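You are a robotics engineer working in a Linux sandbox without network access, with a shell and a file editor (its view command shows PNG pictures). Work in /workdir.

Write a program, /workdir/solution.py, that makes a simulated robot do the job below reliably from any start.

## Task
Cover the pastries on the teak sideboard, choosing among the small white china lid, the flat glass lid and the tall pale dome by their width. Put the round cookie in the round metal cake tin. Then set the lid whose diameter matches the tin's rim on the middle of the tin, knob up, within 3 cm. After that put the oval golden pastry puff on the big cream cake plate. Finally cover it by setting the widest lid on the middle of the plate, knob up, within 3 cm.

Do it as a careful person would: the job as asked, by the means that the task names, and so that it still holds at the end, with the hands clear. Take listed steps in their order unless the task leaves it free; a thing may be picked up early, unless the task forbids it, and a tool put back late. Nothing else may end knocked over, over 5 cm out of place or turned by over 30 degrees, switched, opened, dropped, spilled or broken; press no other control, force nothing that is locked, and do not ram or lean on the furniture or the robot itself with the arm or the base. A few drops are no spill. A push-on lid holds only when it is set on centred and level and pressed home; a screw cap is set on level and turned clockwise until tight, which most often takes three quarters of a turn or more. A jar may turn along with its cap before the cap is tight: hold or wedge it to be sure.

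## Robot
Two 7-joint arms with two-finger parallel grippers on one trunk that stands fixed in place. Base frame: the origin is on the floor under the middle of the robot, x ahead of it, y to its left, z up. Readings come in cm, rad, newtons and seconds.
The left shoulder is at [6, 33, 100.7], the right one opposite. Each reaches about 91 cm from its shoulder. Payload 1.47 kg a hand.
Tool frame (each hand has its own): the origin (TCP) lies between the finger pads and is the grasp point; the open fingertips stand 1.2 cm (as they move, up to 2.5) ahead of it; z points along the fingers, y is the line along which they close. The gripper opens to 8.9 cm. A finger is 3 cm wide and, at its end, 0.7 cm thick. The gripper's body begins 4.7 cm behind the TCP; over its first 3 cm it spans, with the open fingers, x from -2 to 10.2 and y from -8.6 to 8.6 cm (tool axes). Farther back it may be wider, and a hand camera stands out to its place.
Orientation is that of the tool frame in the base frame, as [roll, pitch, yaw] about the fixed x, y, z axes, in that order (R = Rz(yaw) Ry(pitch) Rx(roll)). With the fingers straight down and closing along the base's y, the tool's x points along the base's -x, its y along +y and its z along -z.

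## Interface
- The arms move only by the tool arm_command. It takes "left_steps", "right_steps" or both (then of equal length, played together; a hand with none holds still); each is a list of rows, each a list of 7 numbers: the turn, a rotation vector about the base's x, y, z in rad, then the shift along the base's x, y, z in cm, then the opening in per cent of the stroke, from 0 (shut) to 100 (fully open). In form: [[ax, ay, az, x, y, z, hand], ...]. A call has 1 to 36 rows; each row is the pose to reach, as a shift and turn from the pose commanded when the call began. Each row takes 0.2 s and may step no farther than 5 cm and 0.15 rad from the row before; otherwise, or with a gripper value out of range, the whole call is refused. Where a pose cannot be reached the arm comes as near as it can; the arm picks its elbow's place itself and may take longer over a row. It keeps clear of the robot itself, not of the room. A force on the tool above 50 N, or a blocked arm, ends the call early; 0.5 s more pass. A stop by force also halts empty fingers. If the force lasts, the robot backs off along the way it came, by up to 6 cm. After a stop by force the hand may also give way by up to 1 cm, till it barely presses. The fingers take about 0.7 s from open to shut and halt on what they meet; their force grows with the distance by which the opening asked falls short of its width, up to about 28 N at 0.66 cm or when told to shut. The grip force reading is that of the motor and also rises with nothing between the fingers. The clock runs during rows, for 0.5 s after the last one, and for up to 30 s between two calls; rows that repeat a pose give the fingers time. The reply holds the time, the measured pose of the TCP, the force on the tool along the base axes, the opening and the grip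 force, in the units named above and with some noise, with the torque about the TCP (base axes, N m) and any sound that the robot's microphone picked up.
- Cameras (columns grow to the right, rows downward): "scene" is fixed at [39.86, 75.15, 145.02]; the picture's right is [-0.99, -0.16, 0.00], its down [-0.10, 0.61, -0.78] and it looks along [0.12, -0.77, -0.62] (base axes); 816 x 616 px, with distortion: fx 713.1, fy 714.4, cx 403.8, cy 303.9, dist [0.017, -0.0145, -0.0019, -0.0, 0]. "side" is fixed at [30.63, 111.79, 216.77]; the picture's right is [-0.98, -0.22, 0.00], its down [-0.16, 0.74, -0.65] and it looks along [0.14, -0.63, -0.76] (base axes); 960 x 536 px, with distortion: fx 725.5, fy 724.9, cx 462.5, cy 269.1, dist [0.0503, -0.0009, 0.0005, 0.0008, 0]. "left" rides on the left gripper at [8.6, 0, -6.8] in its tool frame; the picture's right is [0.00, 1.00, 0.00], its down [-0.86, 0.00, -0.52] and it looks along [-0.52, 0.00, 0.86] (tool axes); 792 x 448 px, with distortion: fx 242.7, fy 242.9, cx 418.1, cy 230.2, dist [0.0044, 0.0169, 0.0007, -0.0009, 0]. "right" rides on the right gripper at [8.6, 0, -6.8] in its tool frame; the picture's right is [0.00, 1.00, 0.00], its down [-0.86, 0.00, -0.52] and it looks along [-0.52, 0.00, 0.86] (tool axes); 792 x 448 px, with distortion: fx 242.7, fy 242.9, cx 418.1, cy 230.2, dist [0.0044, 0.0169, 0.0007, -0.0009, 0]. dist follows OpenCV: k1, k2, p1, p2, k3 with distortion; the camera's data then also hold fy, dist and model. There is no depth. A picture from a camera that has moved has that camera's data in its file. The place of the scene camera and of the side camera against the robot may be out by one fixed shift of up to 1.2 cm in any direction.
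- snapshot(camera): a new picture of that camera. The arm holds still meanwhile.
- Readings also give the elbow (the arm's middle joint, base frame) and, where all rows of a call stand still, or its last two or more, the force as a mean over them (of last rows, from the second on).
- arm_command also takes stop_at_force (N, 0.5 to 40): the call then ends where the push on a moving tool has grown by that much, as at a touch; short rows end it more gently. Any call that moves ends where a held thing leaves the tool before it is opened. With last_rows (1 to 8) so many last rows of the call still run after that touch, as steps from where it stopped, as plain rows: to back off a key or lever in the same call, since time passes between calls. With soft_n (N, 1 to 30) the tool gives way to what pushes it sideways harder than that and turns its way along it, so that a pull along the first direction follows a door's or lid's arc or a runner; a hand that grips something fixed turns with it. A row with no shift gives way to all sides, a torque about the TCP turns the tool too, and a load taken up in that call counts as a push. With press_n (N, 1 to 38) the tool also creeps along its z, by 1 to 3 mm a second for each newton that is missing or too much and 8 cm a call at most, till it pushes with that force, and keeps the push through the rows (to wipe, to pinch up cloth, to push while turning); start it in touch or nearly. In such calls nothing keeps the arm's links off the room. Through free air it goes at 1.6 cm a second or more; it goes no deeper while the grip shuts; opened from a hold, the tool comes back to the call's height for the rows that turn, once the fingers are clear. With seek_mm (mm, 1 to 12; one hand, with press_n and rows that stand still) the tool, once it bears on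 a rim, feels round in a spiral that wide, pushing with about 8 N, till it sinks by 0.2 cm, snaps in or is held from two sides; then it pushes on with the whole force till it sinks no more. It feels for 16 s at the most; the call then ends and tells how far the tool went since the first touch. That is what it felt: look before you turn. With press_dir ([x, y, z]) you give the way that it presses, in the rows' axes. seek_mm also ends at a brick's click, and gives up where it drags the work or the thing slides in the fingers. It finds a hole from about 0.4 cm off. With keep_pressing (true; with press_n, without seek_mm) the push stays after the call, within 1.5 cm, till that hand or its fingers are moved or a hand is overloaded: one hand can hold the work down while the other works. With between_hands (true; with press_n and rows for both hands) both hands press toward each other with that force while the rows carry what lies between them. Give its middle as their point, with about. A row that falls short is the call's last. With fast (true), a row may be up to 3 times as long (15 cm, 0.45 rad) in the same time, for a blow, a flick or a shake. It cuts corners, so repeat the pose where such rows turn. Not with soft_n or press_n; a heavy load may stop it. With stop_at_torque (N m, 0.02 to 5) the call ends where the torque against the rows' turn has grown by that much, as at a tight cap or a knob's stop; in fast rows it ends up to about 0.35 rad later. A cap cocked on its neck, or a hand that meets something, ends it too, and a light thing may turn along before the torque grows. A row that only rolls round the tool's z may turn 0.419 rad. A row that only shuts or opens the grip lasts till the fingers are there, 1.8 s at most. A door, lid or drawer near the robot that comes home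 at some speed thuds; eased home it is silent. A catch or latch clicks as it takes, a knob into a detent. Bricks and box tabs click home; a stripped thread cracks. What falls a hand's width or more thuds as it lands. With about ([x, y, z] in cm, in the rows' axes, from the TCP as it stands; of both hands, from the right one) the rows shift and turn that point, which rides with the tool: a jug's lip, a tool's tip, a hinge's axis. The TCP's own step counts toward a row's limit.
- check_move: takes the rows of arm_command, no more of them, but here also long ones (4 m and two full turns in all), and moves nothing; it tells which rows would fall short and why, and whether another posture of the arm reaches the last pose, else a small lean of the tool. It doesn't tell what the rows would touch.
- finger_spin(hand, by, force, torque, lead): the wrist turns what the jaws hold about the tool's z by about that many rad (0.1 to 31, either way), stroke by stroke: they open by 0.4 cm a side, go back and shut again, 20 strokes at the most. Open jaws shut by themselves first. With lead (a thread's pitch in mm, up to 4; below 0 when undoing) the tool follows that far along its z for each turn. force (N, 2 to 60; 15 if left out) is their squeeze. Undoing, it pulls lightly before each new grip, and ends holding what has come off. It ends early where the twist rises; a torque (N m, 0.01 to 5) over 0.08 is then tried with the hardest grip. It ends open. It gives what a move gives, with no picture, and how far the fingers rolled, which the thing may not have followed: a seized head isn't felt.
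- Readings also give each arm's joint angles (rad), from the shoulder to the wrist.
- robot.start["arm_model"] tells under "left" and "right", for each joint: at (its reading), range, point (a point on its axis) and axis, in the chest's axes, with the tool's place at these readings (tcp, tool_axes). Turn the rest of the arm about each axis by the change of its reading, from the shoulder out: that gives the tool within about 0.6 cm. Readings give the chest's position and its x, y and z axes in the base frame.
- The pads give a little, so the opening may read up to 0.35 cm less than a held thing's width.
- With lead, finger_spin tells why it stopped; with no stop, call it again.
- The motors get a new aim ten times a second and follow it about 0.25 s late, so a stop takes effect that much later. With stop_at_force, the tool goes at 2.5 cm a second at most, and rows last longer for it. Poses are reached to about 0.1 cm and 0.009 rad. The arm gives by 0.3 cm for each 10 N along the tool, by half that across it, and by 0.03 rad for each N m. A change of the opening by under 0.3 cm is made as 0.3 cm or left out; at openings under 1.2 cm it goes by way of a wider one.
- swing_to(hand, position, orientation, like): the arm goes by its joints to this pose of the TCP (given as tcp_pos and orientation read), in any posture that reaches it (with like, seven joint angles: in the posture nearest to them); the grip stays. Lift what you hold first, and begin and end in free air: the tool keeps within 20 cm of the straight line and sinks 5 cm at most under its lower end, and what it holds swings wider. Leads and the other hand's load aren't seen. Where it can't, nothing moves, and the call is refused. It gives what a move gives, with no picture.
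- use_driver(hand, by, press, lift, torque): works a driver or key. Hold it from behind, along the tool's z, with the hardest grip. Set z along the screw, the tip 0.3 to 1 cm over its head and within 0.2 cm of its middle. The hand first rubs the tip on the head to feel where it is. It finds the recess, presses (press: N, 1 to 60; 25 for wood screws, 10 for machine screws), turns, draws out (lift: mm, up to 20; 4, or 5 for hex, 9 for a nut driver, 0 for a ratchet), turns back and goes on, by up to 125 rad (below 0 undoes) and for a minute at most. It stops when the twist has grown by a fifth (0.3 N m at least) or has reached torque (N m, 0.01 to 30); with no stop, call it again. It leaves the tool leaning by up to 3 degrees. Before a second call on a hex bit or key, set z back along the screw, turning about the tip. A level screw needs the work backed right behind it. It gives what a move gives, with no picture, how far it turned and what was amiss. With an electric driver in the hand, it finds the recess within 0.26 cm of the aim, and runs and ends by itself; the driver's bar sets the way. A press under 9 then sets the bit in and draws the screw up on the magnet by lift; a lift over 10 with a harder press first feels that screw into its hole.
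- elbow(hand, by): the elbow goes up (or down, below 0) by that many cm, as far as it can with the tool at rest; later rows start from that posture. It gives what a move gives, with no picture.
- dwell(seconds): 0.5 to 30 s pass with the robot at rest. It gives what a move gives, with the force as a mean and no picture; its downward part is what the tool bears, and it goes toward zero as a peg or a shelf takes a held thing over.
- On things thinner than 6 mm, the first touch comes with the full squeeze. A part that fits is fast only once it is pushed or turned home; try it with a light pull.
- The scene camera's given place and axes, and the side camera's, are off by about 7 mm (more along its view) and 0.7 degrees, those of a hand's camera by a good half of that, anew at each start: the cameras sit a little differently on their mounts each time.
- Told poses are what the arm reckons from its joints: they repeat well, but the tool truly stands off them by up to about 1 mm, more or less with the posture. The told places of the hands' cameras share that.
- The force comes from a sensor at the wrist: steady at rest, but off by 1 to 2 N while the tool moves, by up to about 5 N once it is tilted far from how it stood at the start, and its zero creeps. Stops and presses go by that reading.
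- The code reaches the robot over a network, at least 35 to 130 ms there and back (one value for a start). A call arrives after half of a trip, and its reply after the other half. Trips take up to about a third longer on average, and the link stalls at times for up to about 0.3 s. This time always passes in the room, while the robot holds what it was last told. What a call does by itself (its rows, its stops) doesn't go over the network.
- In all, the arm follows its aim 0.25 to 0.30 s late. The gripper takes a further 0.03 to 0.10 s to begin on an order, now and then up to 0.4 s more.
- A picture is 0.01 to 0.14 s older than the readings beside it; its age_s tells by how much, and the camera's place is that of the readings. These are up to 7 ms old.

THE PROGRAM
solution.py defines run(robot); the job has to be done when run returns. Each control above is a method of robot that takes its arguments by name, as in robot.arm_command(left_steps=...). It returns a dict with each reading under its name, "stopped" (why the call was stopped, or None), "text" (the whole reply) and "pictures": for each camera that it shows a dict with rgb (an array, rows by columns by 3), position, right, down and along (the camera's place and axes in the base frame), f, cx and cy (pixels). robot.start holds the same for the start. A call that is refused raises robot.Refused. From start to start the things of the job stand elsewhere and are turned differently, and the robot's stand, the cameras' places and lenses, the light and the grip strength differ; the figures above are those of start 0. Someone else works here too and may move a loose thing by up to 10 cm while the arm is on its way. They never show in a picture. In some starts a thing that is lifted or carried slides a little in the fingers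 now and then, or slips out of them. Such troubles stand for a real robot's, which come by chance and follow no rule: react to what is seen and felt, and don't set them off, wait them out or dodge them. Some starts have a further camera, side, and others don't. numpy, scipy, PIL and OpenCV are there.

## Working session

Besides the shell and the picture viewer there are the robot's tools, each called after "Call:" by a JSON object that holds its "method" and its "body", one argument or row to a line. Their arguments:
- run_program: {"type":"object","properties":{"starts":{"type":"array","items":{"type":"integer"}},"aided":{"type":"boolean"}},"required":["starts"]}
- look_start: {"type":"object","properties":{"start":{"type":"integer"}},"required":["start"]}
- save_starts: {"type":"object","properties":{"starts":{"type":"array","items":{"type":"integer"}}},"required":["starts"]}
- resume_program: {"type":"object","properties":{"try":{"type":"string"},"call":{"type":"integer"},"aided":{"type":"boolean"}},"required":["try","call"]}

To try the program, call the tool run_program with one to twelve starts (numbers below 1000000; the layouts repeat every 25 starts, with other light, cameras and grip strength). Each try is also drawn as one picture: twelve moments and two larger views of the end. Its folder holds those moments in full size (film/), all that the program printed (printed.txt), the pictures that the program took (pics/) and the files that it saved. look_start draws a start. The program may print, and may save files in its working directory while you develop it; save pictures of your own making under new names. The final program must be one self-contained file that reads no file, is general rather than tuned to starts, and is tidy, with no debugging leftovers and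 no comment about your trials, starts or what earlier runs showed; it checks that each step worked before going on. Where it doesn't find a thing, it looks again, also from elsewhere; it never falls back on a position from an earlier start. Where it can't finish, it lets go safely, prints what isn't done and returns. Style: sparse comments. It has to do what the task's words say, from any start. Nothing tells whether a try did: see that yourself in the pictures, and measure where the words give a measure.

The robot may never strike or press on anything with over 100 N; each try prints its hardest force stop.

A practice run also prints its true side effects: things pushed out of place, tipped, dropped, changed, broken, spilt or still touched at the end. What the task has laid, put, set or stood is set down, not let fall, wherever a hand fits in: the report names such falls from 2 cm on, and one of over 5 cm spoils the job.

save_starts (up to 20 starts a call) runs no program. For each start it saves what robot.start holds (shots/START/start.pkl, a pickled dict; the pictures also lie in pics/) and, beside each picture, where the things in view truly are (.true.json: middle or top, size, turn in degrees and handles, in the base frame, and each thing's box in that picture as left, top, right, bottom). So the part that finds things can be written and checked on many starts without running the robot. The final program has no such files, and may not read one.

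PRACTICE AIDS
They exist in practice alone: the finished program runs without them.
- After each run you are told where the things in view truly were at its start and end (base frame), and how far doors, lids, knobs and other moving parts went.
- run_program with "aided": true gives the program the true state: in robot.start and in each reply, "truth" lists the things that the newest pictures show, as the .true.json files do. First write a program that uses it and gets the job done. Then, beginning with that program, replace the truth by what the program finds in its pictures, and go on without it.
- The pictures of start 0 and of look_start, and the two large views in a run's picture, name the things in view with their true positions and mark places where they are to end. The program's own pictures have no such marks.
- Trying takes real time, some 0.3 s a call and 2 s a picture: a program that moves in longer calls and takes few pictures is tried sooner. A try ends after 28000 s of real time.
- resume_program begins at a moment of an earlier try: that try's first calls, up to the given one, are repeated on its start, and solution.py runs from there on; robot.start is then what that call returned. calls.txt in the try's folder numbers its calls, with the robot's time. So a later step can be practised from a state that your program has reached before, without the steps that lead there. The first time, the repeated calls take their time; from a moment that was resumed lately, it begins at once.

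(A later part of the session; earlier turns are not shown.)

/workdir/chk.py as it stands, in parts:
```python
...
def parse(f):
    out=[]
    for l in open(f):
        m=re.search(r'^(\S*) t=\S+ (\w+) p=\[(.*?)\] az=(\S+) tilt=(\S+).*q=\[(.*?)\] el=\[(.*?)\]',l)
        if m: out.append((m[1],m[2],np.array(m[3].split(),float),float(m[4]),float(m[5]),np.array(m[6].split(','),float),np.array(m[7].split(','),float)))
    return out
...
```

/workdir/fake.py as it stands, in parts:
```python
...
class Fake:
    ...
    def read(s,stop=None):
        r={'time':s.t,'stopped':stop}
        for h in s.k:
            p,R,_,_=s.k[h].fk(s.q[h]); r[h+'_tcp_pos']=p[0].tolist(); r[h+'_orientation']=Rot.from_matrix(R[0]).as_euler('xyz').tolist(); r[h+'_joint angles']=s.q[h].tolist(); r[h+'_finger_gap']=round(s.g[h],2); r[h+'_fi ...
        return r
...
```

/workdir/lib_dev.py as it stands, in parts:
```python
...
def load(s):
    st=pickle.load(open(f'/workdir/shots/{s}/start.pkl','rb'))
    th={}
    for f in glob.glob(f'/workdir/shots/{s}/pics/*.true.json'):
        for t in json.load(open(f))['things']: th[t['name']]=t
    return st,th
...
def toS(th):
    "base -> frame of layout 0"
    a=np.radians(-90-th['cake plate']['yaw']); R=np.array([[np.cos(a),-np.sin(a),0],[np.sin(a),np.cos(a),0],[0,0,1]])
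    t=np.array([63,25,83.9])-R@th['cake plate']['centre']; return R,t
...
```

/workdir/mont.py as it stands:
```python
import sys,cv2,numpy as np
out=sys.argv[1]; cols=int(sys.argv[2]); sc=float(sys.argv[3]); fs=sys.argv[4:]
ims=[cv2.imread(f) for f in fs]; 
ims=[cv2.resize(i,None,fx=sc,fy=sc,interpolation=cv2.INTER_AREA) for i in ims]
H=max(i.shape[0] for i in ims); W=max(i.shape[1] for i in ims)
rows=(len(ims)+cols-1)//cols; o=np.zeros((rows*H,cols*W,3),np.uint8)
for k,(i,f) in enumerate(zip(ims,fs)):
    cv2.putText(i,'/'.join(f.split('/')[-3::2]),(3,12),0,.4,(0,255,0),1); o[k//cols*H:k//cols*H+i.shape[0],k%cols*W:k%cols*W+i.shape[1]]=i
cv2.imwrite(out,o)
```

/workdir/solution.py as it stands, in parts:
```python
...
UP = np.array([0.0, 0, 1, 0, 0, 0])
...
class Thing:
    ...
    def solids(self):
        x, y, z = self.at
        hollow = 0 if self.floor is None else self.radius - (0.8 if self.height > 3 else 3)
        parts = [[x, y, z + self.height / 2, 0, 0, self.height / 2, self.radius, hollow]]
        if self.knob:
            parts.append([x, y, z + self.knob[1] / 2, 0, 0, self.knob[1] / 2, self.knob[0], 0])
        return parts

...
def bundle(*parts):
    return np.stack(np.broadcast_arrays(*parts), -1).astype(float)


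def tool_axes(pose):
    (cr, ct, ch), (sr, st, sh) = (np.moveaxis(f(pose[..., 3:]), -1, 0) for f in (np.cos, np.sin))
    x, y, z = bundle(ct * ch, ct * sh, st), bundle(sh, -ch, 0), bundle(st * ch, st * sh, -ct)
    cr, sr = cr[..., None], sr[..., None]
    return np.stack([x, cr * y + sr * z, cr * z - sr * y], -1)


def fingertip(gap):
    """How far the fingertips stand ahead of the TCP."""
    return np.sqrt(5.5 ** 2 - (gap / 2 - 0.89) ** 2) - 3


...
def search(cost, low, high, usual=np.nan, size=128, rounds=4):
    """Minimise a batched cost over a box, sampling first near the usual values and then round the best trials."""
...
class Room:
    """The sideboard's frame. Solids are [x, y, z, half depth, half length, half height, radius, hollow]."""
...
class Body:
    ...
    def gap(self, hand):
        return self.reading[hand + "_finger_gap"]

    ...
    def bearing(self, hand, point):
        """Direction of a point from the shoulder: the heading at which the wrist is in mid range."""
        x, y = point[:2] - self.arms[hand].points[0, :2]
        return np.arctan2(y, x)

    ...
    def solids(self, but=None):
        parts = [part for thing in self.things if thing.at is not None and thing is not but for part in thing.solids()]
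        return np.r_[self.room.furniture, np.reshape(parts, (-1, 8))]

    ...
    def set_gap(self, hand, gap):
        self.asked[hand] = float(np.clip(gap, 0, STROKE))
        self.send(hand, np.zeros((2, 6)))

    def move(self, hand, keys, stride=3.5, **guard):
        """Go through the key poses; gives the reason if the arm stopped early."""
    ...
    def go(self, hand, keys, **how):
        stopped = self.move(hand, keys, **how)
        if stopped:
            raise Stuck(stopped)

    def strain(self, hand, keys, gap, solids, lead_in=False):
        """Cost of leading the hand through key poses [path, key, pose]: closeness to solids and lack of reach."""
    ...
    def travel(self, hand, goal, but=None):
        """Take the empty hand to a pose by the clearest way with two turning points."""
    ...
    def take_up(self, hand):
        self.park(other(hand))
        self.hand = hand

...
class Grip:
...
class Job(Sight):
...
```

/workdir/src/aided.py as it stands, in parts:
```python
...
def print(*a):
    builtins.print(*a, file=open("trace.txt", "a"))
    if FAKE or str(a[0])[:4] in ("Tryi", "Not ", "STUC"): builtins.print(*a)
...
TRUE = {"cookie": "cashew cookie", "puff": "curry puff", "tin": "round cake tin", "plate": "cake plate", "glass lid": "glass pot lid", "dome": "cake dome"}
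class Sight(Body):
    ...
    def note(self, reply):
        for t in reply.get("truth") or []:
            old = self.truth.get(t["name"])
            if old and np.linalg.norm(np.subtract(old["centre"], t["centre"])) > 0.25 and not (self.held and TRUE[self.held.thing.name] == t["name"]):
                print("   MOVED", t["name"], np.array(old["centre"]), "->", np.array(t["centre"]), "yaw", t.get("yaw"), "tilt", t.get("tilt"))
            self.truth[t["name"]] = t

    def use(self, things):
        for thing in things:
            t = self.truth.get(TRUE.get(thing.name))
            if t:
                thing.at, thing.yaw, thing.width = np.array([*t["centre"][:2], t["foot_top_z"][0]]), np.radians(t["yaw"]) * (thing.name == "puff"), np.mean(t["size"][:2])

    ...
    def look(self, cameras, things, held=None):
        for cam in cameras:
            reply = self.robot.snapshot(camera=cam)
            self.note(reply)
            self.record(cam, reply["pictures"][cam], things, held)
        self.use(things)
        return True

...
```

```bash
cd /workdir && cat fake.py && ls runs/007_start47/pics | grep png | tr '\n' ' ' && python mont.py v/m1.png 3 0.66 $(ls runs/007_start47/pics/*.png | head -12)
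```

```text
import sys,time,pickle,copy,numpy as np,os
from lib_dev import load
from scipy.spatial.transform import Rotation as Rot
K={}; exec(open('/workdir/parts/kin0.py').read(),K)
def build(*parts): return ''.join(open(f'/workdir/src/{p}.py').read() for p in parts)
class Fake:
    class Refused(Exception): pass
    def __init__(s,n,M):
        s.M=M; st,th=load(n); s.start=dict(st); s.th={k:copy.deepcopy(v) for k,v in th.items()}; s.start['truth']=copy.deepcopy(list(s.th.values()))
        s.k={h:K['Kin'](st,h) for h in('left','right')}; s.q={h:np.array(st[h+'_joint angles']) for h in s.k}; s.g={h:8.88 for h in s.k}; s.held={h:None for h in s.k}; s.t=0
        s.arms={h:M['Arm'](st,h) for h in s.k}; s.worst={}; s.job=None
    def read(s,stop=None):
        r={'time':s.t,'stopped':stop}
        for h in s.k:
            p,R,_,_=s.k[h].fk(s.q[h]); r[h+'_tcp_pos']=p[0].tolist(); r[h+'_orientation']=Rot.from_matrix(R[0]).as_euler('xyz').tolist(); r[h+'_joint angles']=s.q[h].tolist(); r[h+'_finger_gap']=round(s.g[h],2); r[h+'_finger_force']=20 if s.held[h] else 0; r[h+'_force']=[0,0,0]
        return r
    def snapshot(s,camera): s.t+=.1; return {'pictures':{camera:s.start['pictures'][camera]},'truth':copy.deepcopy(list(s.th.values()))}
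    def arm_command(s,left_steps=None,right_steps=None,stop_at_force=None):
        h='left' if left_steps else 'right'; rows=np.array(left_steps or right_steps); k=s.k[h]; p0,R0=[a[0] for a in k.fk(s.q[h])[:2]]; M=s.M; stop=None
        assert len(rows)<=36; prev=np.zeros(7)
        for row in rows:
            assert np.linalg.norm(row[3:6]-prev[3:6])<=5 and (Rot.from_rotvec(row[:3])*Rot.from_rotvec(prev[:3]).inv()).magnitude()<=.15,(row,prev)
            s.t+=max(.2,np.linalg.norm(row[3:6]-prev[3:6])/2.5 if stop_at_force else 0); prev=row
            s.q[h]=k.ik(p0+row[3:6],Rot.from_rotvec(row[:3]).as_matrix()@R0,s.q[h],4)[0][0]; p,R=[a[0] for a in k.fk(s.q[h])[:2]]
            g=row[6]/100*8.88
            if s.held[h] and g>s.g[h]: s.held[h]=None
            if not s.held[h]:
                if g<s.g[h]-.5:
                    for n,w in(('cashew cookie',4.9),('curry puff',3.8),('glass pot lid',3.5),('cake dome',2.4)):
                        t=s.th[n]; c=np.r_[t['centre'][:2],t['foot_top_z'][1]]
                        if np.linalg.norm(c-p)<3.5 and g<w: s.held[h]=(n,R.T@(c-p)); g=w
                s.g[h]=g
            else:
                n,o=s.held[h]; t=s.th[n]; c=p+R@o; H=t['size'][2]; t['centre']=[c[0],c[1],c[2]-H/2]; t['foot_top_z']=[c[2]-H,c[2]]
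                if stop_at_force and c[2]-H<{'cashew cookie':83.3,'glass pot lid':89}.get(n,84.1): stop='touch'
            if stop_at_force and (p+R[:,2]*M['fingertip'](s.g[h]))[2]-1.5*abs(R[2,0])<83: stop='touch'
            j=s.job
            if j.room:
                mid,rad=s.arms[h].spheres(s.arms[h].forward(s.q[h][None]),s.g[h]); cl=[(M['outside'](*gp)-rad).min() for gp in j.room.gaps(mid,j.room.furniture)]
                i=int(np.argmin(cl))
                if cl[i]<s.worst.get('furn',(9,))[0]: s.worst['furn']=(round(float(cl[i]),1),i,round(s.t))
                o=M['other'](h); m2,r2=s.arms[o].spheres(s.arms[o].forward(s.q[o][None]),s.g[o]); d=(np.linalg.norm(mid[0][:,None]-m2[0],axis=2)-rad[:,None]-r2).min()
                if d<s.worst.get('arm',(99,))[0]: s.worst['arm']=(round(float(d),1),round(s.t))
            if stop: break
        s.t+=.6; return s.read(stop)
if __name__=='__main__':
    os.chdir('/tmp'); import io,contextlib
    verbose='-v' in sys.argv
    for n in [int(a) for a in sys.argv[1:] if a[0]!='-']:
        M={'__name__':'__main__','FAKE':1}; exec(compile(build('a_model','c_motion','aided','d_job','aided_tail'),'sol','exec'),M); r=Fake(n,M); j=M['Job'](r); r.job=j; t0=time.process_time(); o=io.StringIO()
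        try:
            with contextlib.redirect_stdout(o): j.do()
        except M['Stuck'] as e: o.write(f'STUCK {e}\n')
        print(f'== {n} t={r.t:.0f} cpu={time.process_time()-t0:.1f}',r.worst)
        import re
        L=list(dict.fromkeys(re.sub(r' cpu .*|aside \[.*?\] |PLAN | V \[.*','',l) for l in o.getvalue().splitlines() if verbose or l[:4] in('PLAN','STUC','Tryi')))
        if '-q' in sys.argv: print('   ',' | '.join(re.sub(r' hd .*','',l).replace(' cost','') for l in L if 'binds' not in l))
        else: print('\n'.join(L))
000_left.png 000_right.png 000_scene.png 000_side.png 005_left.png 006_scene.png 008_left.png 010_left.png 015_left.png 021_scene.png 022_right.png 023_left.png 024_side.png 026_scene.png 027_right.png 028_left.png 029_side.png 035_left.png 037_left.png 039_left.png 042_left.png 046_scene.png 047_right.png 048_left.png 049_side.png 051_scene.png 052_right.png 053_left.png 054_side.png 060_left.png 063_left.png 065_left.png 069_left.png 071_left.png 073_left.png 081_scene.png 082_right.png 083_left.png 084_side.png 087_scene.png 088_right.png 089_left.png 090_side.png 096_left.png 099_left.png 101_left.png 103_left.png 107_scene.png 108_right.png 109_left.png 110_side.png 112_scene.png 113_right.png 114_left.png 115_side.png 121_left.png 122_scene.png 123_right.png 124_left.png 125_side.png 127_scene.png 128_right.png 129_left.png 130_side.png 
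```

View /workdir/v/m1.png

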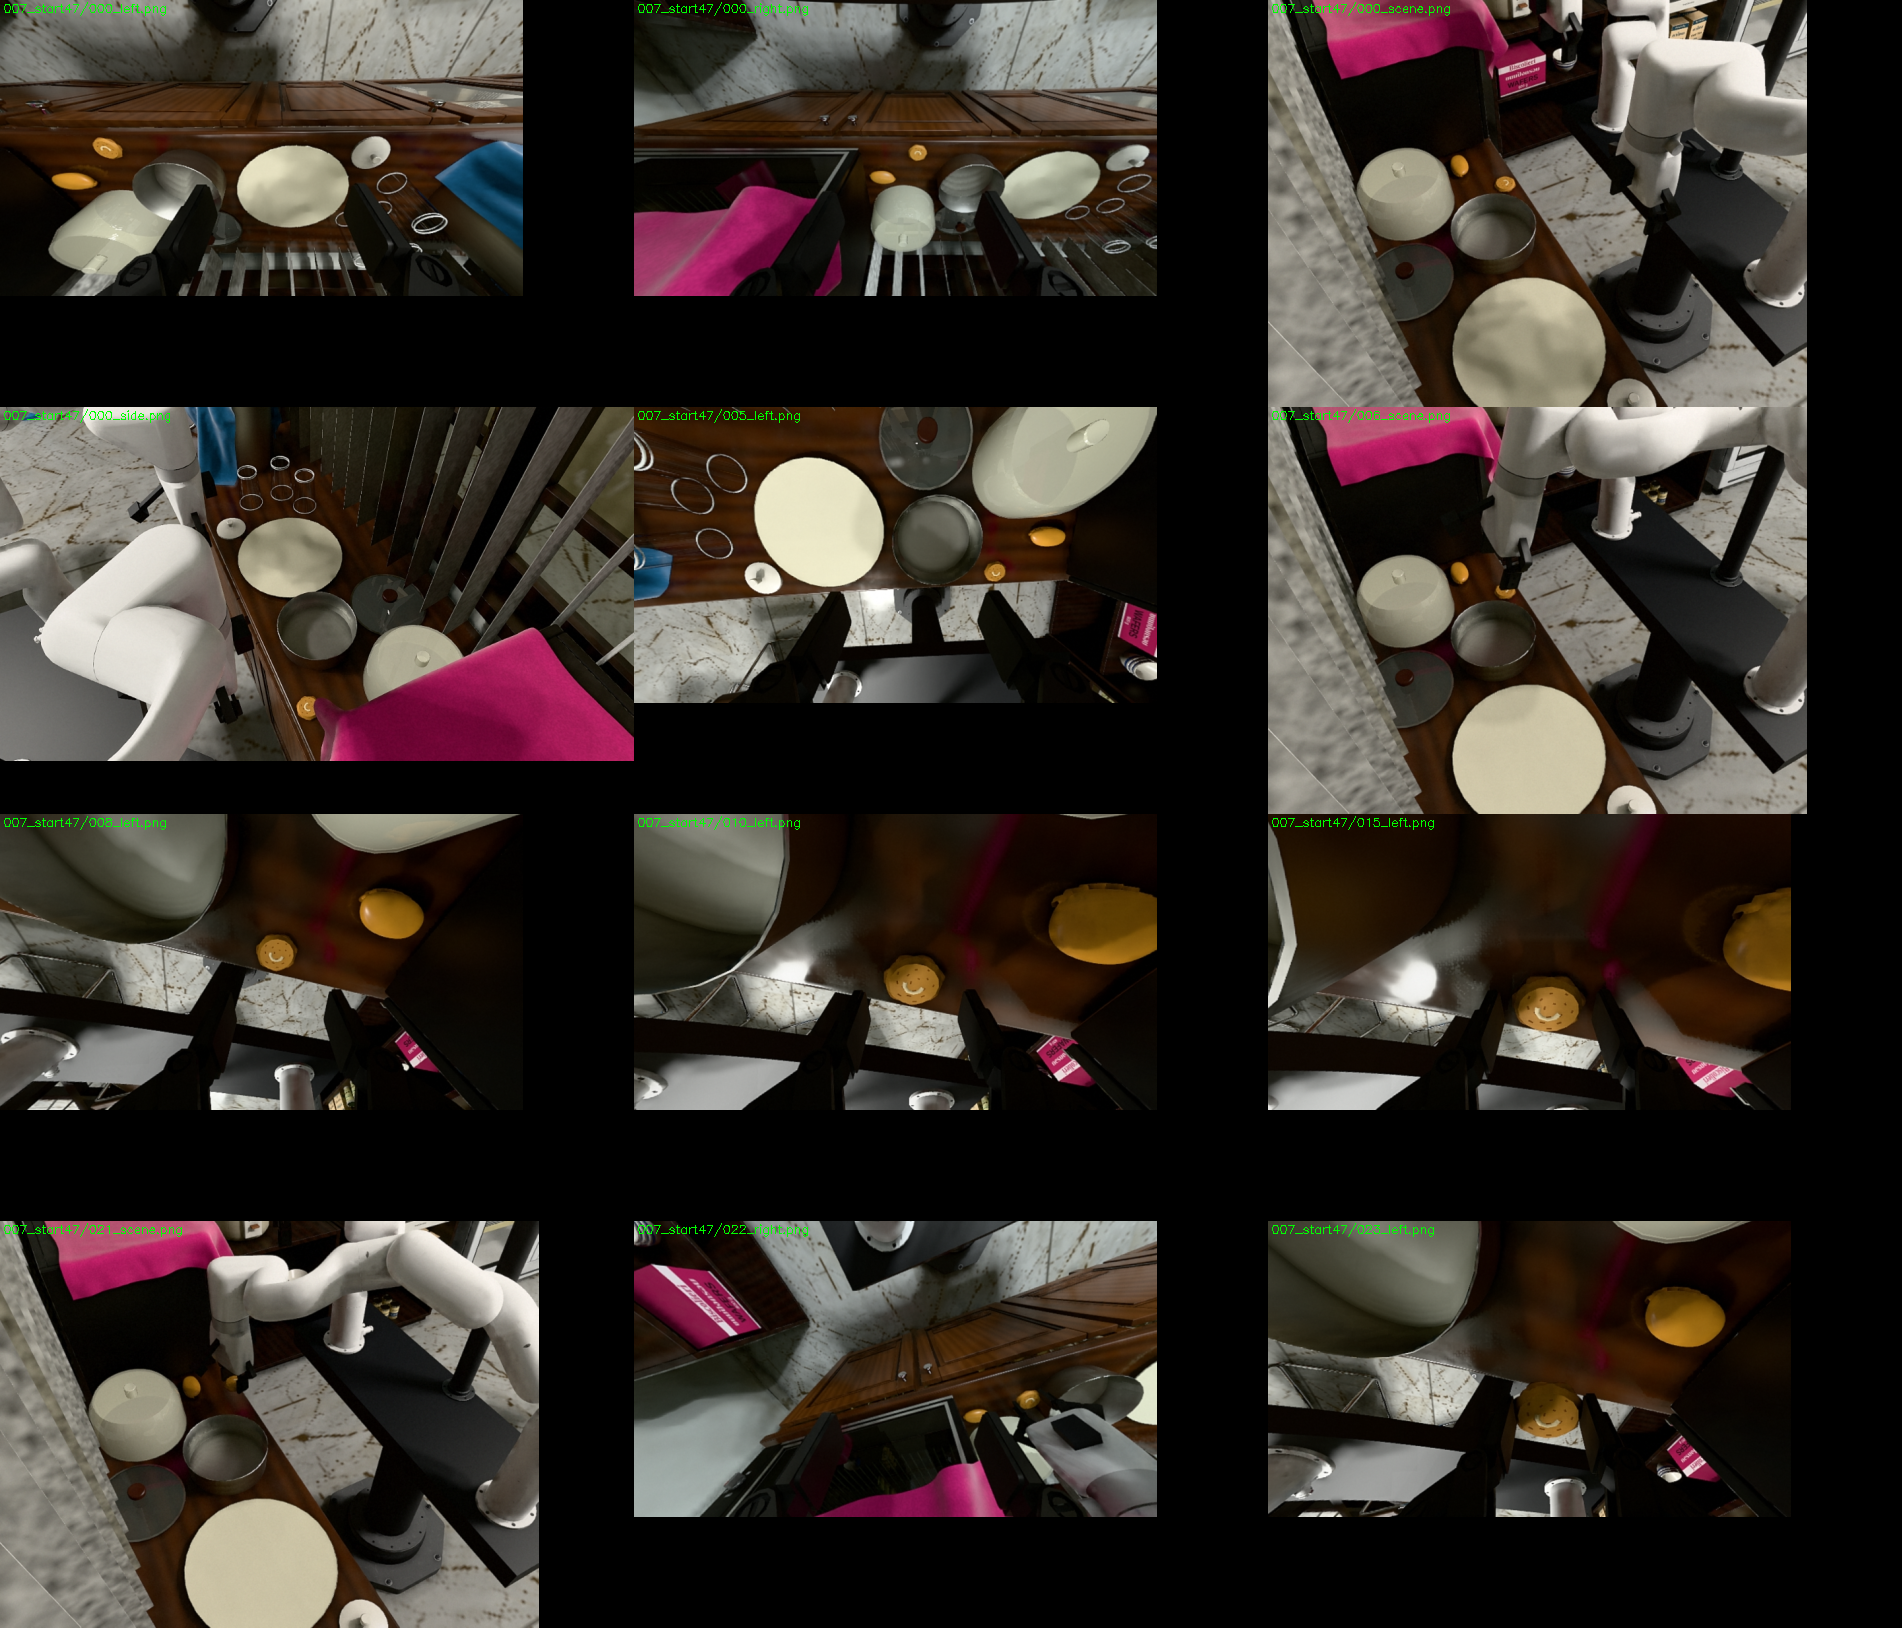

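```bash
cd /workdir && P=runs/007_start47/pics; python mont.py v/m1.png 4 0.55 $P/{028_left,035_left,037_left,039_left,042_left,048_left,053_left,060_left,063_left,069_left,071_left,073_left,083_left,089_left,096_left,099_left,101_left,103_left,109_left,114_left,121_left,124_left,129_left,128_right}.png
```

```text
(no output)
```

View /workdir/v/m1.png

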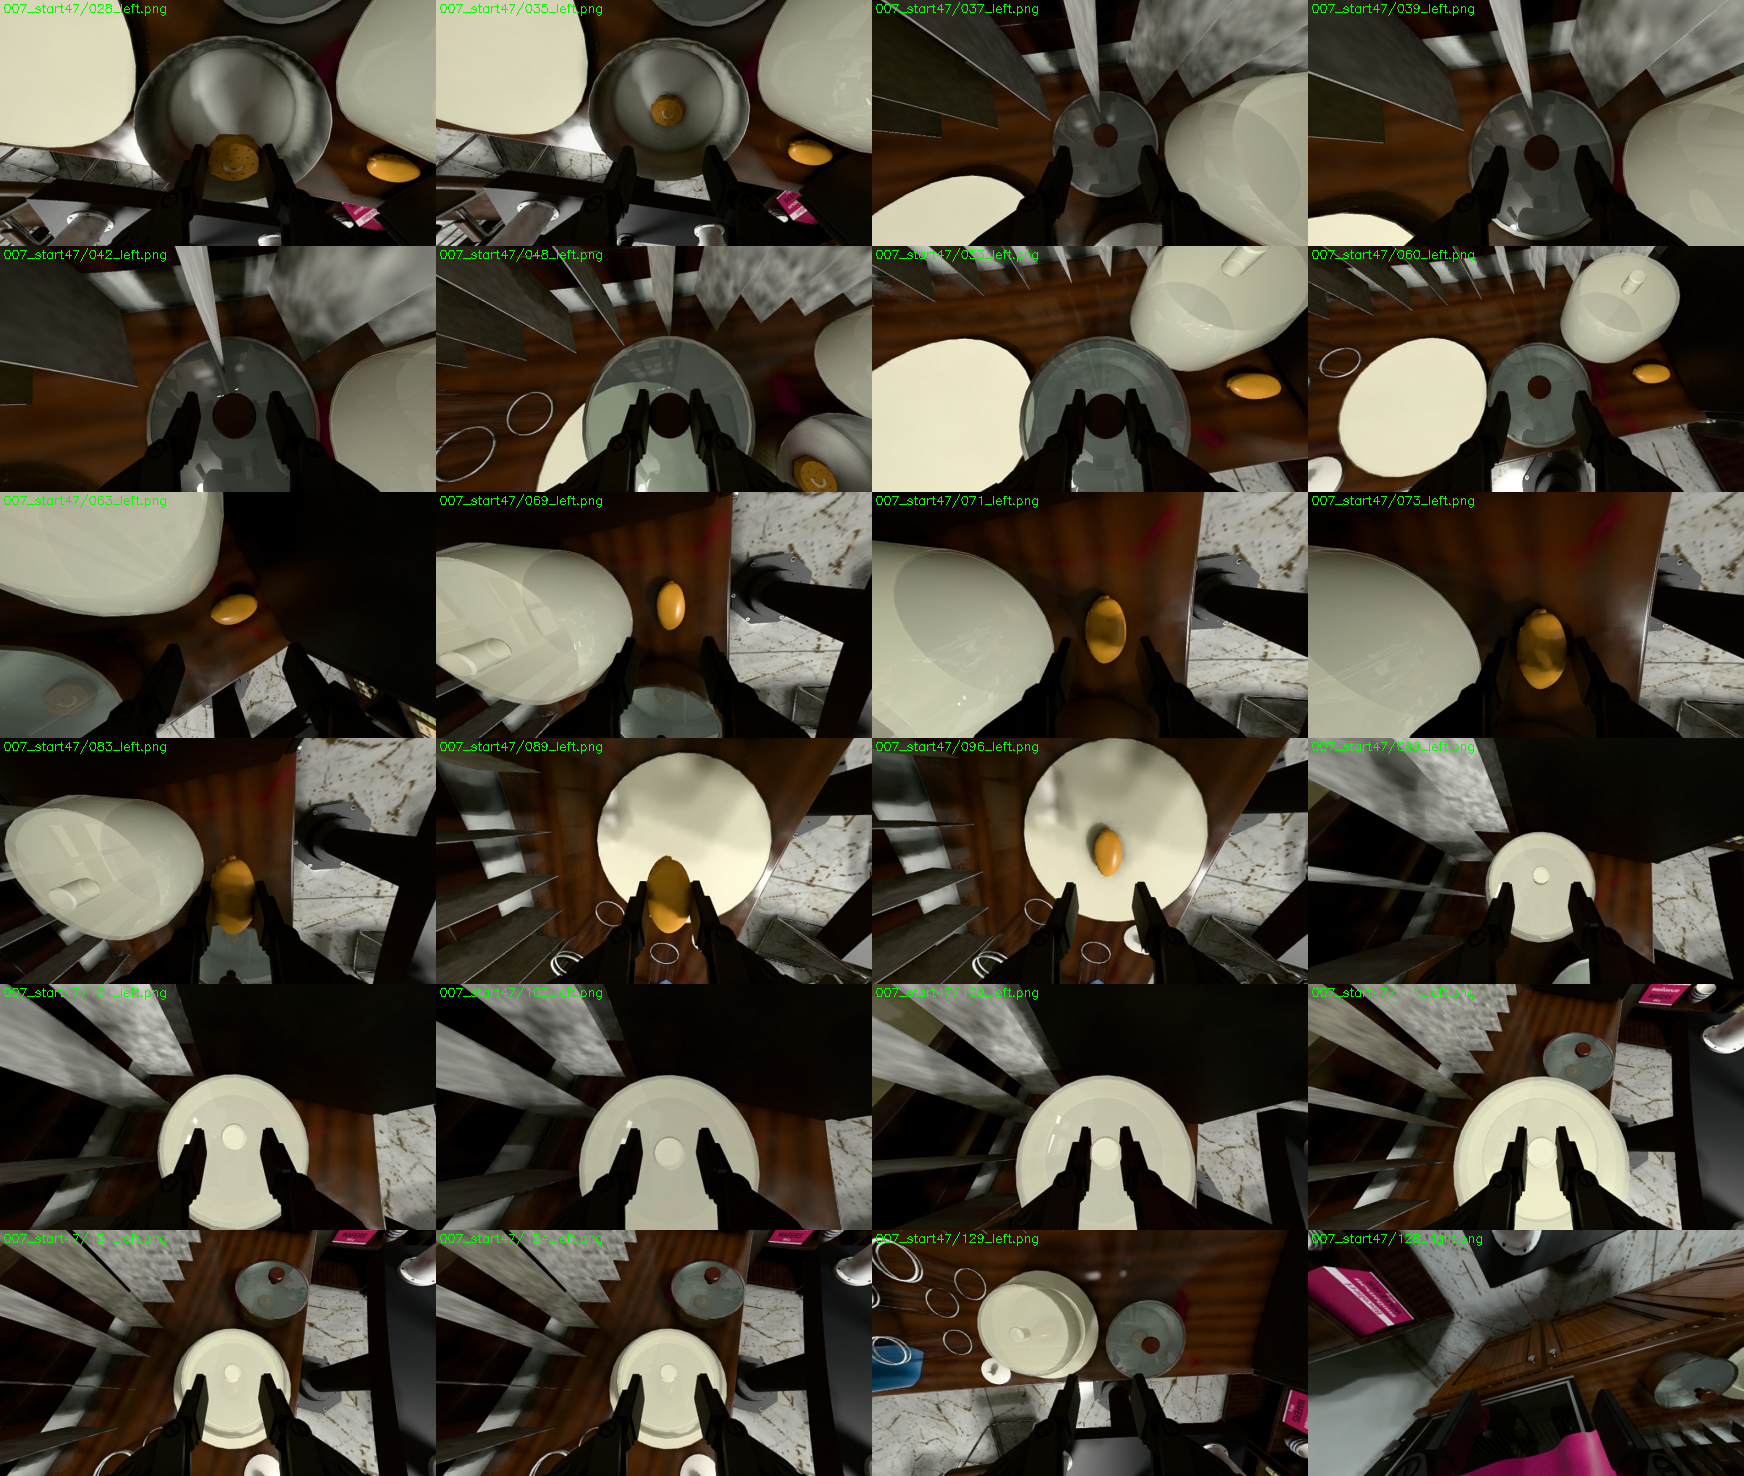

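```bash
cd /workdir && for s in 44 47 27 35 46; do echo == $s; grep -v "MOVED \(thai\|back\|drink\)" runs/007_start$s/trace.txt | grep -n "" | sed -n '1,200p' | awk '/PLAN cookie/{f=1} f{print; c++} c>17{exit}' | cut -c1-170; done; cat runs/007_start44/pics/000_left.true.json | python -c "
import json,sys
for t in json.load(sys.stdin)['things']: print({k:v for k,v in t.items() if k!='box'})" | head -30
```

```text
== 44
4:PLAN cookie left cost 30.4 hd -69 tilt 16 roll 0 swing 4 short 0.0 aside [0.48 0.97] span 4.9 skew -69 V [0. 0. 0. 0.] H 90.4 cpu 0.25
5:PLAN cookie right cost 36.9 hd 120 tilt -11 roll 0 swing 20 short 0.0 aside [1.83 0.3 ] span 4.9 skew -60 V [0. 0. 0. 0.] H 90.4 cpu 0.25
6:13.4 l n11 [ 65.75 -12.    95.3 ] [  0.  16. -69.] F[0.2, -0.4, 0.1] gap 6.48 0.2N 
7:15.1 l n3 [ 65.64 -14.14  88.56] [ -0.  16. -69.] F[-0.4, -0.4, 0.3] gap 6.48 0.0N 
8:16.9 l n5 [ 65.78 -14.49  86.36] [ -0.  16. -68.] F[-0.2, -0.2, 0.0] gap 6.48 0.1N 
9:19.4 l n8 [ 65.85 -14.56  85.33] [  0.  16. -69.] F[-0.5, 0.0, 0.8] gap 6.52 0.0N in row 8 (left hand): the force on the tool changed by as much as was asked; the comma
10:20.3 l n1 [ 65.84 -14.55  85.63] [  0.  16. -69.] F[-0.2, -0.4, 0.0] gap 6.48 0.1N 
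11:21.8 l n2 [ 65.84 -14.56  85.64] [  0.  16. -69.] F[-0.1, -0.2, 0.0] gap 5.29 0.0N 
12:22.9 l n2 [ 65.84 -14.56  85.66] [  0.  16. -69.] F[0.0, -0.5, 0.6] gap 4.97 1.4N 
13:24.2 l n2 [ 65.87 -14.62  86.01] [  0.  16. -69.] F[-0.1, -0.4, 4.2] gap 4.72 3.5N 
14:25.5 l n2 [ 65.88 -14.64  86.  ] [  0.  16. -69.] F[-0.8, 0.1, 4.6] gap 4.72 13.0N 
15:27.3 l n7 [ 65.83 -14.41  92.25] [  0.  16. -69.] F[-0.1, -0.4, -0.1] gap 4.28 0.1N in row 6 (left hand): the held thing left the tool; the commanded pose is now the m
16:Trying again: the cookie slipped out
17:28.6 l n2 [ 65.83 -14.45  92.27] [  0.  16. -69.] F[0.0, -0.3, -0.1] gap 5.87 0.1N 
18:30.0 l n3 [ 65.38 -13.7   96.27] [  0.  16. -69.] F[-0.1, -0.4, 0.1] gap 5.87 0.0N 
19:STUCK the arm fell short
20:   MOVED cashew cookie [ 65.7 -14.2  83.4] -> [ 66.3 -14.6  83.4] yaw 62.0 tilt 0
21:33.8 l n10 [ 68.5    9.57 111.92] [ 0. 16. -3.] F[-0.2, -0.8, -0.1] gap 5.87 0.0N 
== 47
4:PLAN cookie left cost 9.5 hd 16 tilt 1 roll 0 swing -0 short 0.0 aside [0.82 0.04] span 4.9 skew 16 V [0. 0. 0. 0.] H 90.4 cpu 0.19
5:11.7 l n9 [ 50.78 -14.89  95.36] [ 0.  1. 16.] F[-0.1, -0.5, 0.0] gap 6.48 0.0N 
6:13.1 l n3 [ 50.04 -14.78  88.2 ] [-0.  1. 16.] F[0.4, -0.2, 0.0] gap 6.48 0.1N 
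7:14.8 l n5 [ 50.   -14.84  86.17] [ 0.  1. 16.] F[0.1, -0.1, -0.1] gap 6.48 0.1N 
8:17.0 l n8 [ 50.09 -14.82  85.08] [ 0.  1. 16.] F[0.5, -0.1, 0.3] gap 6.48 0.1N in row 8 (left hand): the force on the tool changed by as much as was asked; the commande
9:17.8 l n1 [ 50.08 -14.84  85.39] [ 0.  1. 16.] F[0.2, 0.1, -0.4] gap 6.48 0.1N 
10:19.0 l n2 [ 50.05 -14.81  85.36] [ 0.  1. 16.] F[0.5, 0.0, -0.1] gap 5.28 0.0N 
11:20.0 l n2 [ 50.05 -14.82  85.39] [ 0.  1. 16.] F[0.2, -0.1, 0.4] gap 4.88 0.0N 
12:21.7 l n2 [ 50.05 -14.81  85.41] [ 0.  1. 16.] F[0.5, -0.2, 0.2] gap 4.88 6.1N 
13:23.6 l n7 [ 50.03 -14.78  92.7 ] [-0.  1. 15.] F[0.2, 0.1, 0.0] gap 4.88 6.2N 
14:26.1 l n7 [59.01 -0.03 92.67] [-0.  1. 16.] F[0.1, -0.1, -0.5] gap 4.88 6.0N 
15:27.6 l n3 [58.94  0.02 87.37] [ 0.  1. 15.] F[0.2, -0.1, -0.6] gap 4.88 6.4N 
16:29.7 l n10 [58.97 -0.04 85.69] [ 0.  1. 15.] F[0.3, -0.4, 0.2] gap 4.88 6.7N in row 8 (left hand): the force on the tool changed by as much as was asked; the commanded
17:30.9 l n2 [58.96 -0.04 85.69] [ 0.  1. 15.] F[0.1, -0.3, -0.1] gap 5.88 0.1N 
18:32.2 l n3 [58.92  0.01 95.77] [ 0.  1. 15.] F[0.1, -0.4, -0.3] gap 5.88 0.0N 
19:   MOVED cashew cookie [59.   0.  90.7] -> [59.   0.  83.7] yaw 78.0 tilt 0
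20:PLAN glass lid left cost 10.2 hd -9 tilt 45 roll 0 swing -2 short 0.1 aside [0.14 0.13] span 3.5 skew -9 V [-0.8  5.  -7.7 18. ] H 91.4 cpu 0.40
21:35.2 l n8 [74.23  1.91 96.46] [-0. 45. -9.] F[-0.2, 0.3, -0.4] gap 5.88 0.2N 
== 27
4:PLAN cookie left cost 14.6 hd -76 tilt 3 roll 0 swing 39 short 0.0 aside [-0.22 -0.07] span 4.9 skew -76 V [0. 0. 0. 0.] H 90.4 cpu 0.35
5:13.7 l n11 [ 59.25 -13.38  95.3 ] [ -0.   3. -76.] F[-0.1, 0.1, -0.3] gap 6.48 0.1N 
6:15.0 l n2 [ 59.51 -13.55  88.43] [  0.   3. -76.] F[0.1, -0.1, -0.4] gap 6.48 0.1N 
7:   MOVED cashew cookie [ 59.6 -13.8  83.4] -> [ 57.7 -16.2  83.4] yaw 42.0 tilt 0
8:16.6 l n3 [ 59.27 -13.22  96.31] [  0.   3. -76.] F[-0.1, 0.0, -0.1] gap 6.48 0.0N 
9:PLAN cookie left cost 9.6 hd -73 tilt 2 roll 0 swing -1 short 0.0 aside [0.05 0.99] span 4.9 skew -73 V [0. 0. 0. 0.] H 90.4 cpu 0.45
10:18.7 l n3 [ 57.75 -14.92  95.4 ] [  0.   3. -73.] F[-0.2, 0.0, 0.3] gap 6.48 0.1N 
11:20.3 l n3 [ 57.74 -16.1   88.3 ] [ -0.   2. -73.] F[-0.2, -0.1, -0.1] gap 6.48 0.1N 
12:22.2 l n5 [ 57.67 -16.12  86.26] [  0.   3. -73.] F[0.2, -0.1, -0.3] gap 6.48 0.0N 
13:24.7 l n9 [ 57.72 -16.12  85.05] [  0.   3. -73.] F[0.1, 0.1, 0.8] gap 6.48 0.4N in row 9 (left hand): the force on the tool changed by as much as was asked; the comma
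14:25.6 l n1 [ 57.69 -16.11  85.36] [  0.   3. -73.] F[0.1, 0.0, 0.0] gap 6.48 0.2N 
15:27.0 l n2 [ 57.7  -16.11  85.37] [ -0.   2. -73.] F[0.2, 0.1, 0.1] gap 5.28 0.0N 
16:28.1 l n2 [ 57.7  -16.11  85.37] [ -0.   2. -73.] F[0.0, 0.0, 0.1] gap 4.92 0.9N 
17:29.4 l n2 [ 57.7  -16.1   85.38] [ -0.   2. -73.] F[0.2, 0.2, 0.3] gap 4.92 8.5N 
18:31.5 l n7 [ 57.64 -16.16  92.69] [  0.   2. -73.] F[0.0, 0.2, 0.1] gap 4.92 8.8N 
19:34.1 l n7 [63.87  0.05 92.82] [ -0.   2. -74.] F[-0.1, -0.5, -0.1] gap 4.92 8.3N 
20:36.0 l n3 [64.07  0.14 87.41] [  0.   3. -74.] F[0.0, -0.1, 0.0] gap 4.92 8.3N 
21:38.3 l n10 [64.05  0.14 85.71] [  0.   3. -74.] F[0.1, 0.0, 0.5] gap 4.92 8.6N in row 9 (left hand): the force on the tool changed by as much as was asked; the command
== 35
3:PLAN cookie right cost 83.2 hd 15 tilt -29 roll 0 swing 5 short 0.1 aside [0.8  0.14] span 4.9 skew 15 V [0. 0. 0. 0.] H 90.4 cpu 0.32
4:PLAN    binds s9:-0.0@2/b20 miss 0.04 @ 0 of 11
5:PLAN cookie left cost 1564.9 hd -113 tilt 29 roll 0 swing 25 short 0.1 aside [1.94 1.43] span 4.9 skew 67 V [0. 0. 0. 0.] H 90.4 cpu 0.40
6:PLAN    binds s9:0.5@8/b15 miss 0.13 @ 4 of 11
7:PLAN cookie right cost 59.7 hd -183 tilt 25 roll 0 swing 86 short 0.0 aside [ 0.14 -1.36] span 4.9 skew -3 V [0. 0. 0. 0.] H 90.4 cpu 1.16
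8:PLAN    binds s9:0.6@10/b15 miss 0.05 @ 2 of 13
9:15.2 r n19 [ 31.12 -45.08  95.05] [   0.   25. -183.] F[-0.9, -0.1, 0.7] gap 6.48 0.1N 
10:16.3 r n2 [ 29.3  -43.58  88.5 ] [  -0.   25. -182.] F[-0.8, -0.2, 0.1] gap 6.48 0.2N 
11:18.0 r n5 [ 28.42 -43.67  86.47] [  -0.   25. -183.] F[-1.1, -0.1, -0.1] gap 6.48 0.1N 
12:20.1 r n8 [ 28.52 -43.61  85.47] [  -0.   25. -183.] F[-1.3, -0.5, 0.6] gap 6.48 0.1N in row 8 (right hand): the force on the tool changed by as much as was asked; the
13:20.9 r n1 [ 28.47 -43.6   85.77] [  -0.   25. -183.] F[-0.9, -0.1, 0.3] gap 6.48 0.1N 
14:22.8 r n2 [ 28.6  -43.6   85.92] [  -0.   25. -182.] F[-0.8, 0.5, 6.3] gap 1.04 28.1N 
15:Trying again: the fingers missed the cookie
16:24.6 r n2 [ 28.6  -43.58  85.94] [  -0.   25. -182.] F[-0.9, 0.2, 0.0] gap 5.84 0.0N 
17:25.9 r n3 [ 30.59 -43.72  95.31] [   0.   25. -182.] F[-0.8, 0.1, 0.6] gap 5.84 0.0N 
18:   MOVED cashew cookie [ 28.6 -43.6  83.4] -> [-12601.6 -13023.8  -5999.6] yaw 121.0 tilt 0
== 46
4:PLAN cookie left cost 24.5 hd 123 tilt -5 roll 0 swing -1 short 0.0 aside [-0.83  0.45] span 4.9 skew -57 V [0. 0. 0. 0.] H 90.4 cpu 0.31
5:13.6 l n18 [ 51.41 -18.94  95.46] [  0.  -5. 123.] F[0.3, 0.1, 0.1] gap 6.49 0.0N 
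6:14.9 l n3 [ 52.37 -19.8   88.43] [ -0.  -5. 123.] F[0.2, -0.3, 0.2] gap 6.49 0.0N 
7:16.6 l n5 [ 52.49 -19.97  86.07] [ -0.  -5. 123.] F[0.1, 0.2, 0.3] gap 6.49 0.0N 
8:18.7 l n7 [ 52.52 -19.96  85.15] [  0.  -5. 123.] F[0.0, 0.2, 0.8] gap 6.49 0.3N in row 7 (left hand): the force on the tool changed by as much as was asked; the comman
9:19.5 l n1 [ 52.5  -19.94  85.43] [ -0.  -5. 123.] F[0.3, -0.1, 0.1] gap 6.49 0.1N 
10:21.3 l n2 [ 52.55 -19.97  85.67] [ -0.  -6. 123.] F[1.2, -1.0, 2.6] gap 0.81 8.2N 
11:Trying again: the fingers missed the cookie
12:22.9 l n2 [ 52.45 -19.93  85.41] [  0.  -5. 123.] F[0.2, -0.1, 0.1] gap 5.91 0.1N 
13:24.9 l n3 [ 52.24 -19.56  95.29] [  0.  -5. 123.] F[0.4, -0.2, 0.2] gap 5.91 0.1N 
14:   MOVED cashew cookie [ 52.6 -20.1  83.4] -> [   286.3 -18130.1  -5999.6] yaw -178.0 tilt 0
15:PLAN cookie left cost 7690091.6 hd 83 tilt 15 roll 0 swing 38 short 0.2 aside [-2.34 -0.44] span 4.9 skew 83 V [0. 0. 0. 0.] H 85.7 cpu 114.12
16:PLAN    binds s1:-0.4@2692/b11 s2:-2.3@2692/b25 s3:-3.4@2692/b24 s4:0.9@2692/b25 s9:0.2@2694/b0 miss 19071.25 @ 2 of 2699
17:PLAN cookie right cost 7662353.3 hd -26 tilt 24 roll 0 swing 60 short 0.5 aside [ 1.4  -0.71] span 4.9 skew -26 V [0. 0. 0. 0.] H 85.7 cpu 88.41
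18:PLAN    binds s1:-2.3@2683/b29 s9:-1.0@2698/b5 miss 19011.98 @ 2 of 2699cat: runs/007_start44/pics/000_left.true.json: No such file or directory
Traceback (most recent call last):
  File "<string>", line 3, in <module>
    for t in json.load(sys.stdin)['things']: print({k:v for k,v in t.items() if k!='box'})
             ~~~~~~~~~^^^^^^^^^^^
json.decoder.JSONDecodeError: Expecting value: line 1 column 1 (char 0)
```

```bash
cd /workdir && python - <<'E'
import re
s=open('src/aided.py').read()
s=s.replace('''            if old and np.linalg''','''            if old and t["name"] in TRUE.values() and np.linalg''')
open('src/aided.py','w').write(s)
E
cat > src/exp2.py <<'E'


def run(robot):
    job = Job(robot); job.held = None; job.mishaps = []
    job.note(robot.start); job.use(job.things)
    p = job.truth["cake plate"]; a = np.radians(p["yaw"] + 90)
    job.room = Room(*(np.array(p["centre"]) + Rotation.from_euler("z", a).apply([45.5 - 63, -30.7 - 25, 0]))[:2], a)
    hand, ck = "left", job.things[0]
    job.take_up(hand)
    rng = np.random.default_rng(int(robot.start["left_tcp_pos"][0] * 1000))
    sets = [(t, c, pre) for t in (10, 17, 25) for c in (-0.15, 0.15, 0.45) for pre in (0, 0.15)]
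    for k in rng.permutation(len(sets))[:10]:
        tilt, corner, pre = sets[k]; tilt = np.radians(tilt)
        def pose(heading):
            q = bundle(0, 0, 0, 0, tilt, heading); x, y, z = np.moveaxis(tool_axes(q), -1, 0)
            q[..., :3] = ck.at + 1.5 * x - z * fingertip(4.9) - corner * bundle(np.cos(heading), np.sin(heading), 0)
            return q
        liked = job.bearing(hand, ck.at) + rng.uniform(0.2, 1.0)
        def cost(t):
            P = pose(t[:, 0]); return job.strain(hand, np.stack([P + 3 * UP, P], 1), 6.2, job.solids(ck), lead_in=True) + 10 * (t[:, 0] - liked) ** 2
        (heading,), v = search(cost, [liked - 1], [liked + 1], size=32)
        if v > 90: print("RES skip", v); continue
        job.asked[hand] = 6.2
        if job.pose(hand)[2] > 95: job.travel(hand, pose(heading) + 8 * UP)
        for _ in range(3):
            job.go(hand, pose(heading) + 1.3 * UP); was = ck.at.copy(); job.look([hand], [ck])
            if np.linalg.norm(ck.at - was) < 0.2: break
        if abs(ck.at[2] - 83) > 0.5: print("RES gone"); return
        yaw = job.truth["cashew cookie"]["yaw"]; at = ck.at.copy()
        job.move(hand, pose(heading) - 0.7 * UP, stride=0.25, stop_at_force=3)
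        job.go(hand, job.pose(hand) + (fingertip(4.9) - fingertip(job.gap(hand)) - pre) * UP)
        z0 = job.pose(hand)[2]; gap = 5.3; hist = []
        while job.reading[hand + "_finger_force"] < 4 and gap > 3.8:
            job.set_gap(hand, gap); gap -= 0.31
            hist.append(f"{job.gap(hand):.2f}/{job.reading[hand + '_finger_force']:.1f}N/dz{job.pose(hand)[2] - z0:.2f}/F{job.reading[hand + '_force'][2]:.1f}")
        here = job.pose(hand)
        stop = job.move(hand, [here + 1.4 * UP] + [here + 1.4 * UP + [s, s, 0, 0, 0, 0] for s in (0.5, -0.5, 0.5, 0)], stride=0.5)
        job.held = Grip(hand, ck, 0, 0, 0, 0, 0, 0); job.look([hand], [ck]); t = job.truth["cashew cookie"]
        print(f"RES tilt {np.degrees(tilt):.0f} corner {corner} pre {pre} rel {(yaw - np.degrees(heading)) % 360:.0f}", *hist[1:], "->", f"{job.gap(hand):.2f}/{job.reading[hand + '_finger_force']:.1f}N", "moved", np.array(t["centre"]) - at - [0, 0, .45], "tilt", t["tilt"], "dyaw", t["yaw"] - yaw, "LOST" if stop else "")
        job.move(hand, here + 0.1 * UP, stride=0.5); job.set_gap(hand, 6.2); job.go(hand, job.pose(hand) + 1.5 * UP); job.look([hand], [ck]); job.held = None
        if abs(ck.at[2] - 83) > 0.5: print("RES gone"); return
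    job.go(hand, job.pose(hand) + 6 * UP)
E
cat src/{a_model,c_motion,aided,d_job,exp2}.py > solution.py && python -c "import ast;ast.parse(open('solution.py').read())"
python - <<'E'
from lib_dev import *
for s in range(25):
    st,th=load(s); R,t=toS(th)
    print(s, *[f"{n[:6]} {np.round((R@th[n]['centre']+t)[:2],1)}" for n in ('cashew cookie','curry puff') if n in th], 'shift',np.round(-t[:2],0), th.get('cashew cookie',{}).get('size'))
E
```

```text
0 cashew [ 53.1 -13.7] curry  [ 50.3 -23.5] shift [-0. -0.] [4.8, 4.8, 0.9]
1 cashew [ 56.4 -17. ] curry  [ 49.8 -20.1] shift [-5. -5.] [4.8, 4.8, 0.9]
2 cashew [ 54.6 -13.8] curry  [ 52.9 -24.6] shift [ 5. -0.] [4.8, 4.8, 0.9]
3 cashew [ 51.7 -13.1] curry  [ 49.7 -24.7] shift [-0.  5.] [4.8, 4.8, 0.9]
4 cashew [ 55.5 -15. ] curry  [ 56.5 -23.3] shift [-0. -0.] [4.8, 4.8, 0.9]
5 cashew [ 54. -15.] curry  [ 57.2 -22.9] shift [-0.  5.] [4.8, 4.8, 0.9]
6 cashew [ 56.2 -14.8] curry  [ 50.6 -24. ] shift [-0. -0.] [4.8, 4.8, 0.9]
7 cashew [ 50.2 -16.3] curry  [ 52.1 -23.3] shift [-0. -0.] [4.8, 4.8, 0.9]
8 cashew [ 52.3 -13.9] curry  [ 50.2 -25.4] shift [-0. -0.] [4.8, 4.8, 0.9]
9 cashew [ 49.  -17.6] curry  [ 57.7 -17.8] shift [-5. -5.] [4.8, 4.8, 0.9]
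10 cashew [ 51.  -15.7] curry  [ 51.4 -24.8] shift [0. 5.] [4.8, 4.8, 0.9]
11 cashew [ 57.9 -14.1] curry  [ 54.6 -23.7] shift [5. 5.] [4.8, 4.8, 0.9]
12 cashew [ 55.9 -17. ] curry  [ 49.3 -20.7] shift [-0. -5.] [4.8, 4.8, 0.9]
13 cashew [ 55.6 -15.6] curry  [ 51.6 -24.3] shift [-5. -5.] [4.8, 4.8, 0.9]
14 cashew [ 49.6 -13.6] curry  [ 51.8 -23.2] shift [-0. -0.] [4.8, 4.8, 0.9]
15 cashew [ 56.5 -14.7] curry  [ 50.5 -21.9] shift [ 5. -0.] [4.8, 4.8, 0.9]
16 cashew [ 57.5 -13.8] curry  [ 51.  -23.3] shift [-0. -0.] [4.8, 4.8, 0.9]
17 cashew [ 50.6 -12.4] curry  [ 49.7 -23.5] shift [-0. -0.] [4.8, 4.8, 0.9]
18 cashew [ 52.7 -13.4] curry  [ 56.6 -23.6] shift [-0. -0.] [4.8, 4.8, 0.9]
19 cashew [ 55.7 -14.2] curry  [ 54. -25.] shift [10. -0.] [4.8, 4.8, 0.9]
20 cashew [ 56.8 -13.4] curry  [ 51.9 -23.5] shift [-5. -5.] [4.8, 4.8, 0.9]
21 cashew [ 57.6 -15.1] curry  [ 56.7 -25.4] shift [-5. -5.] [4.8, 4.8, 0.9]
22 cashew [ 50.1 -14.8] curry  [ 57.9 -25. ] shift [-0. -0.] [4.8, 4.8, 0.9]
23 cashew [ 49.4 -16.3] curry  [ 58.4 -23.5] shift [-0.  5.] [4.8, 4.8, 0.9]
24 cashew [ 56.3 -13.7] curry  [ 53.6 -22.4] shift [-0. -0.] [4.8, 4.8, 0.9]
```

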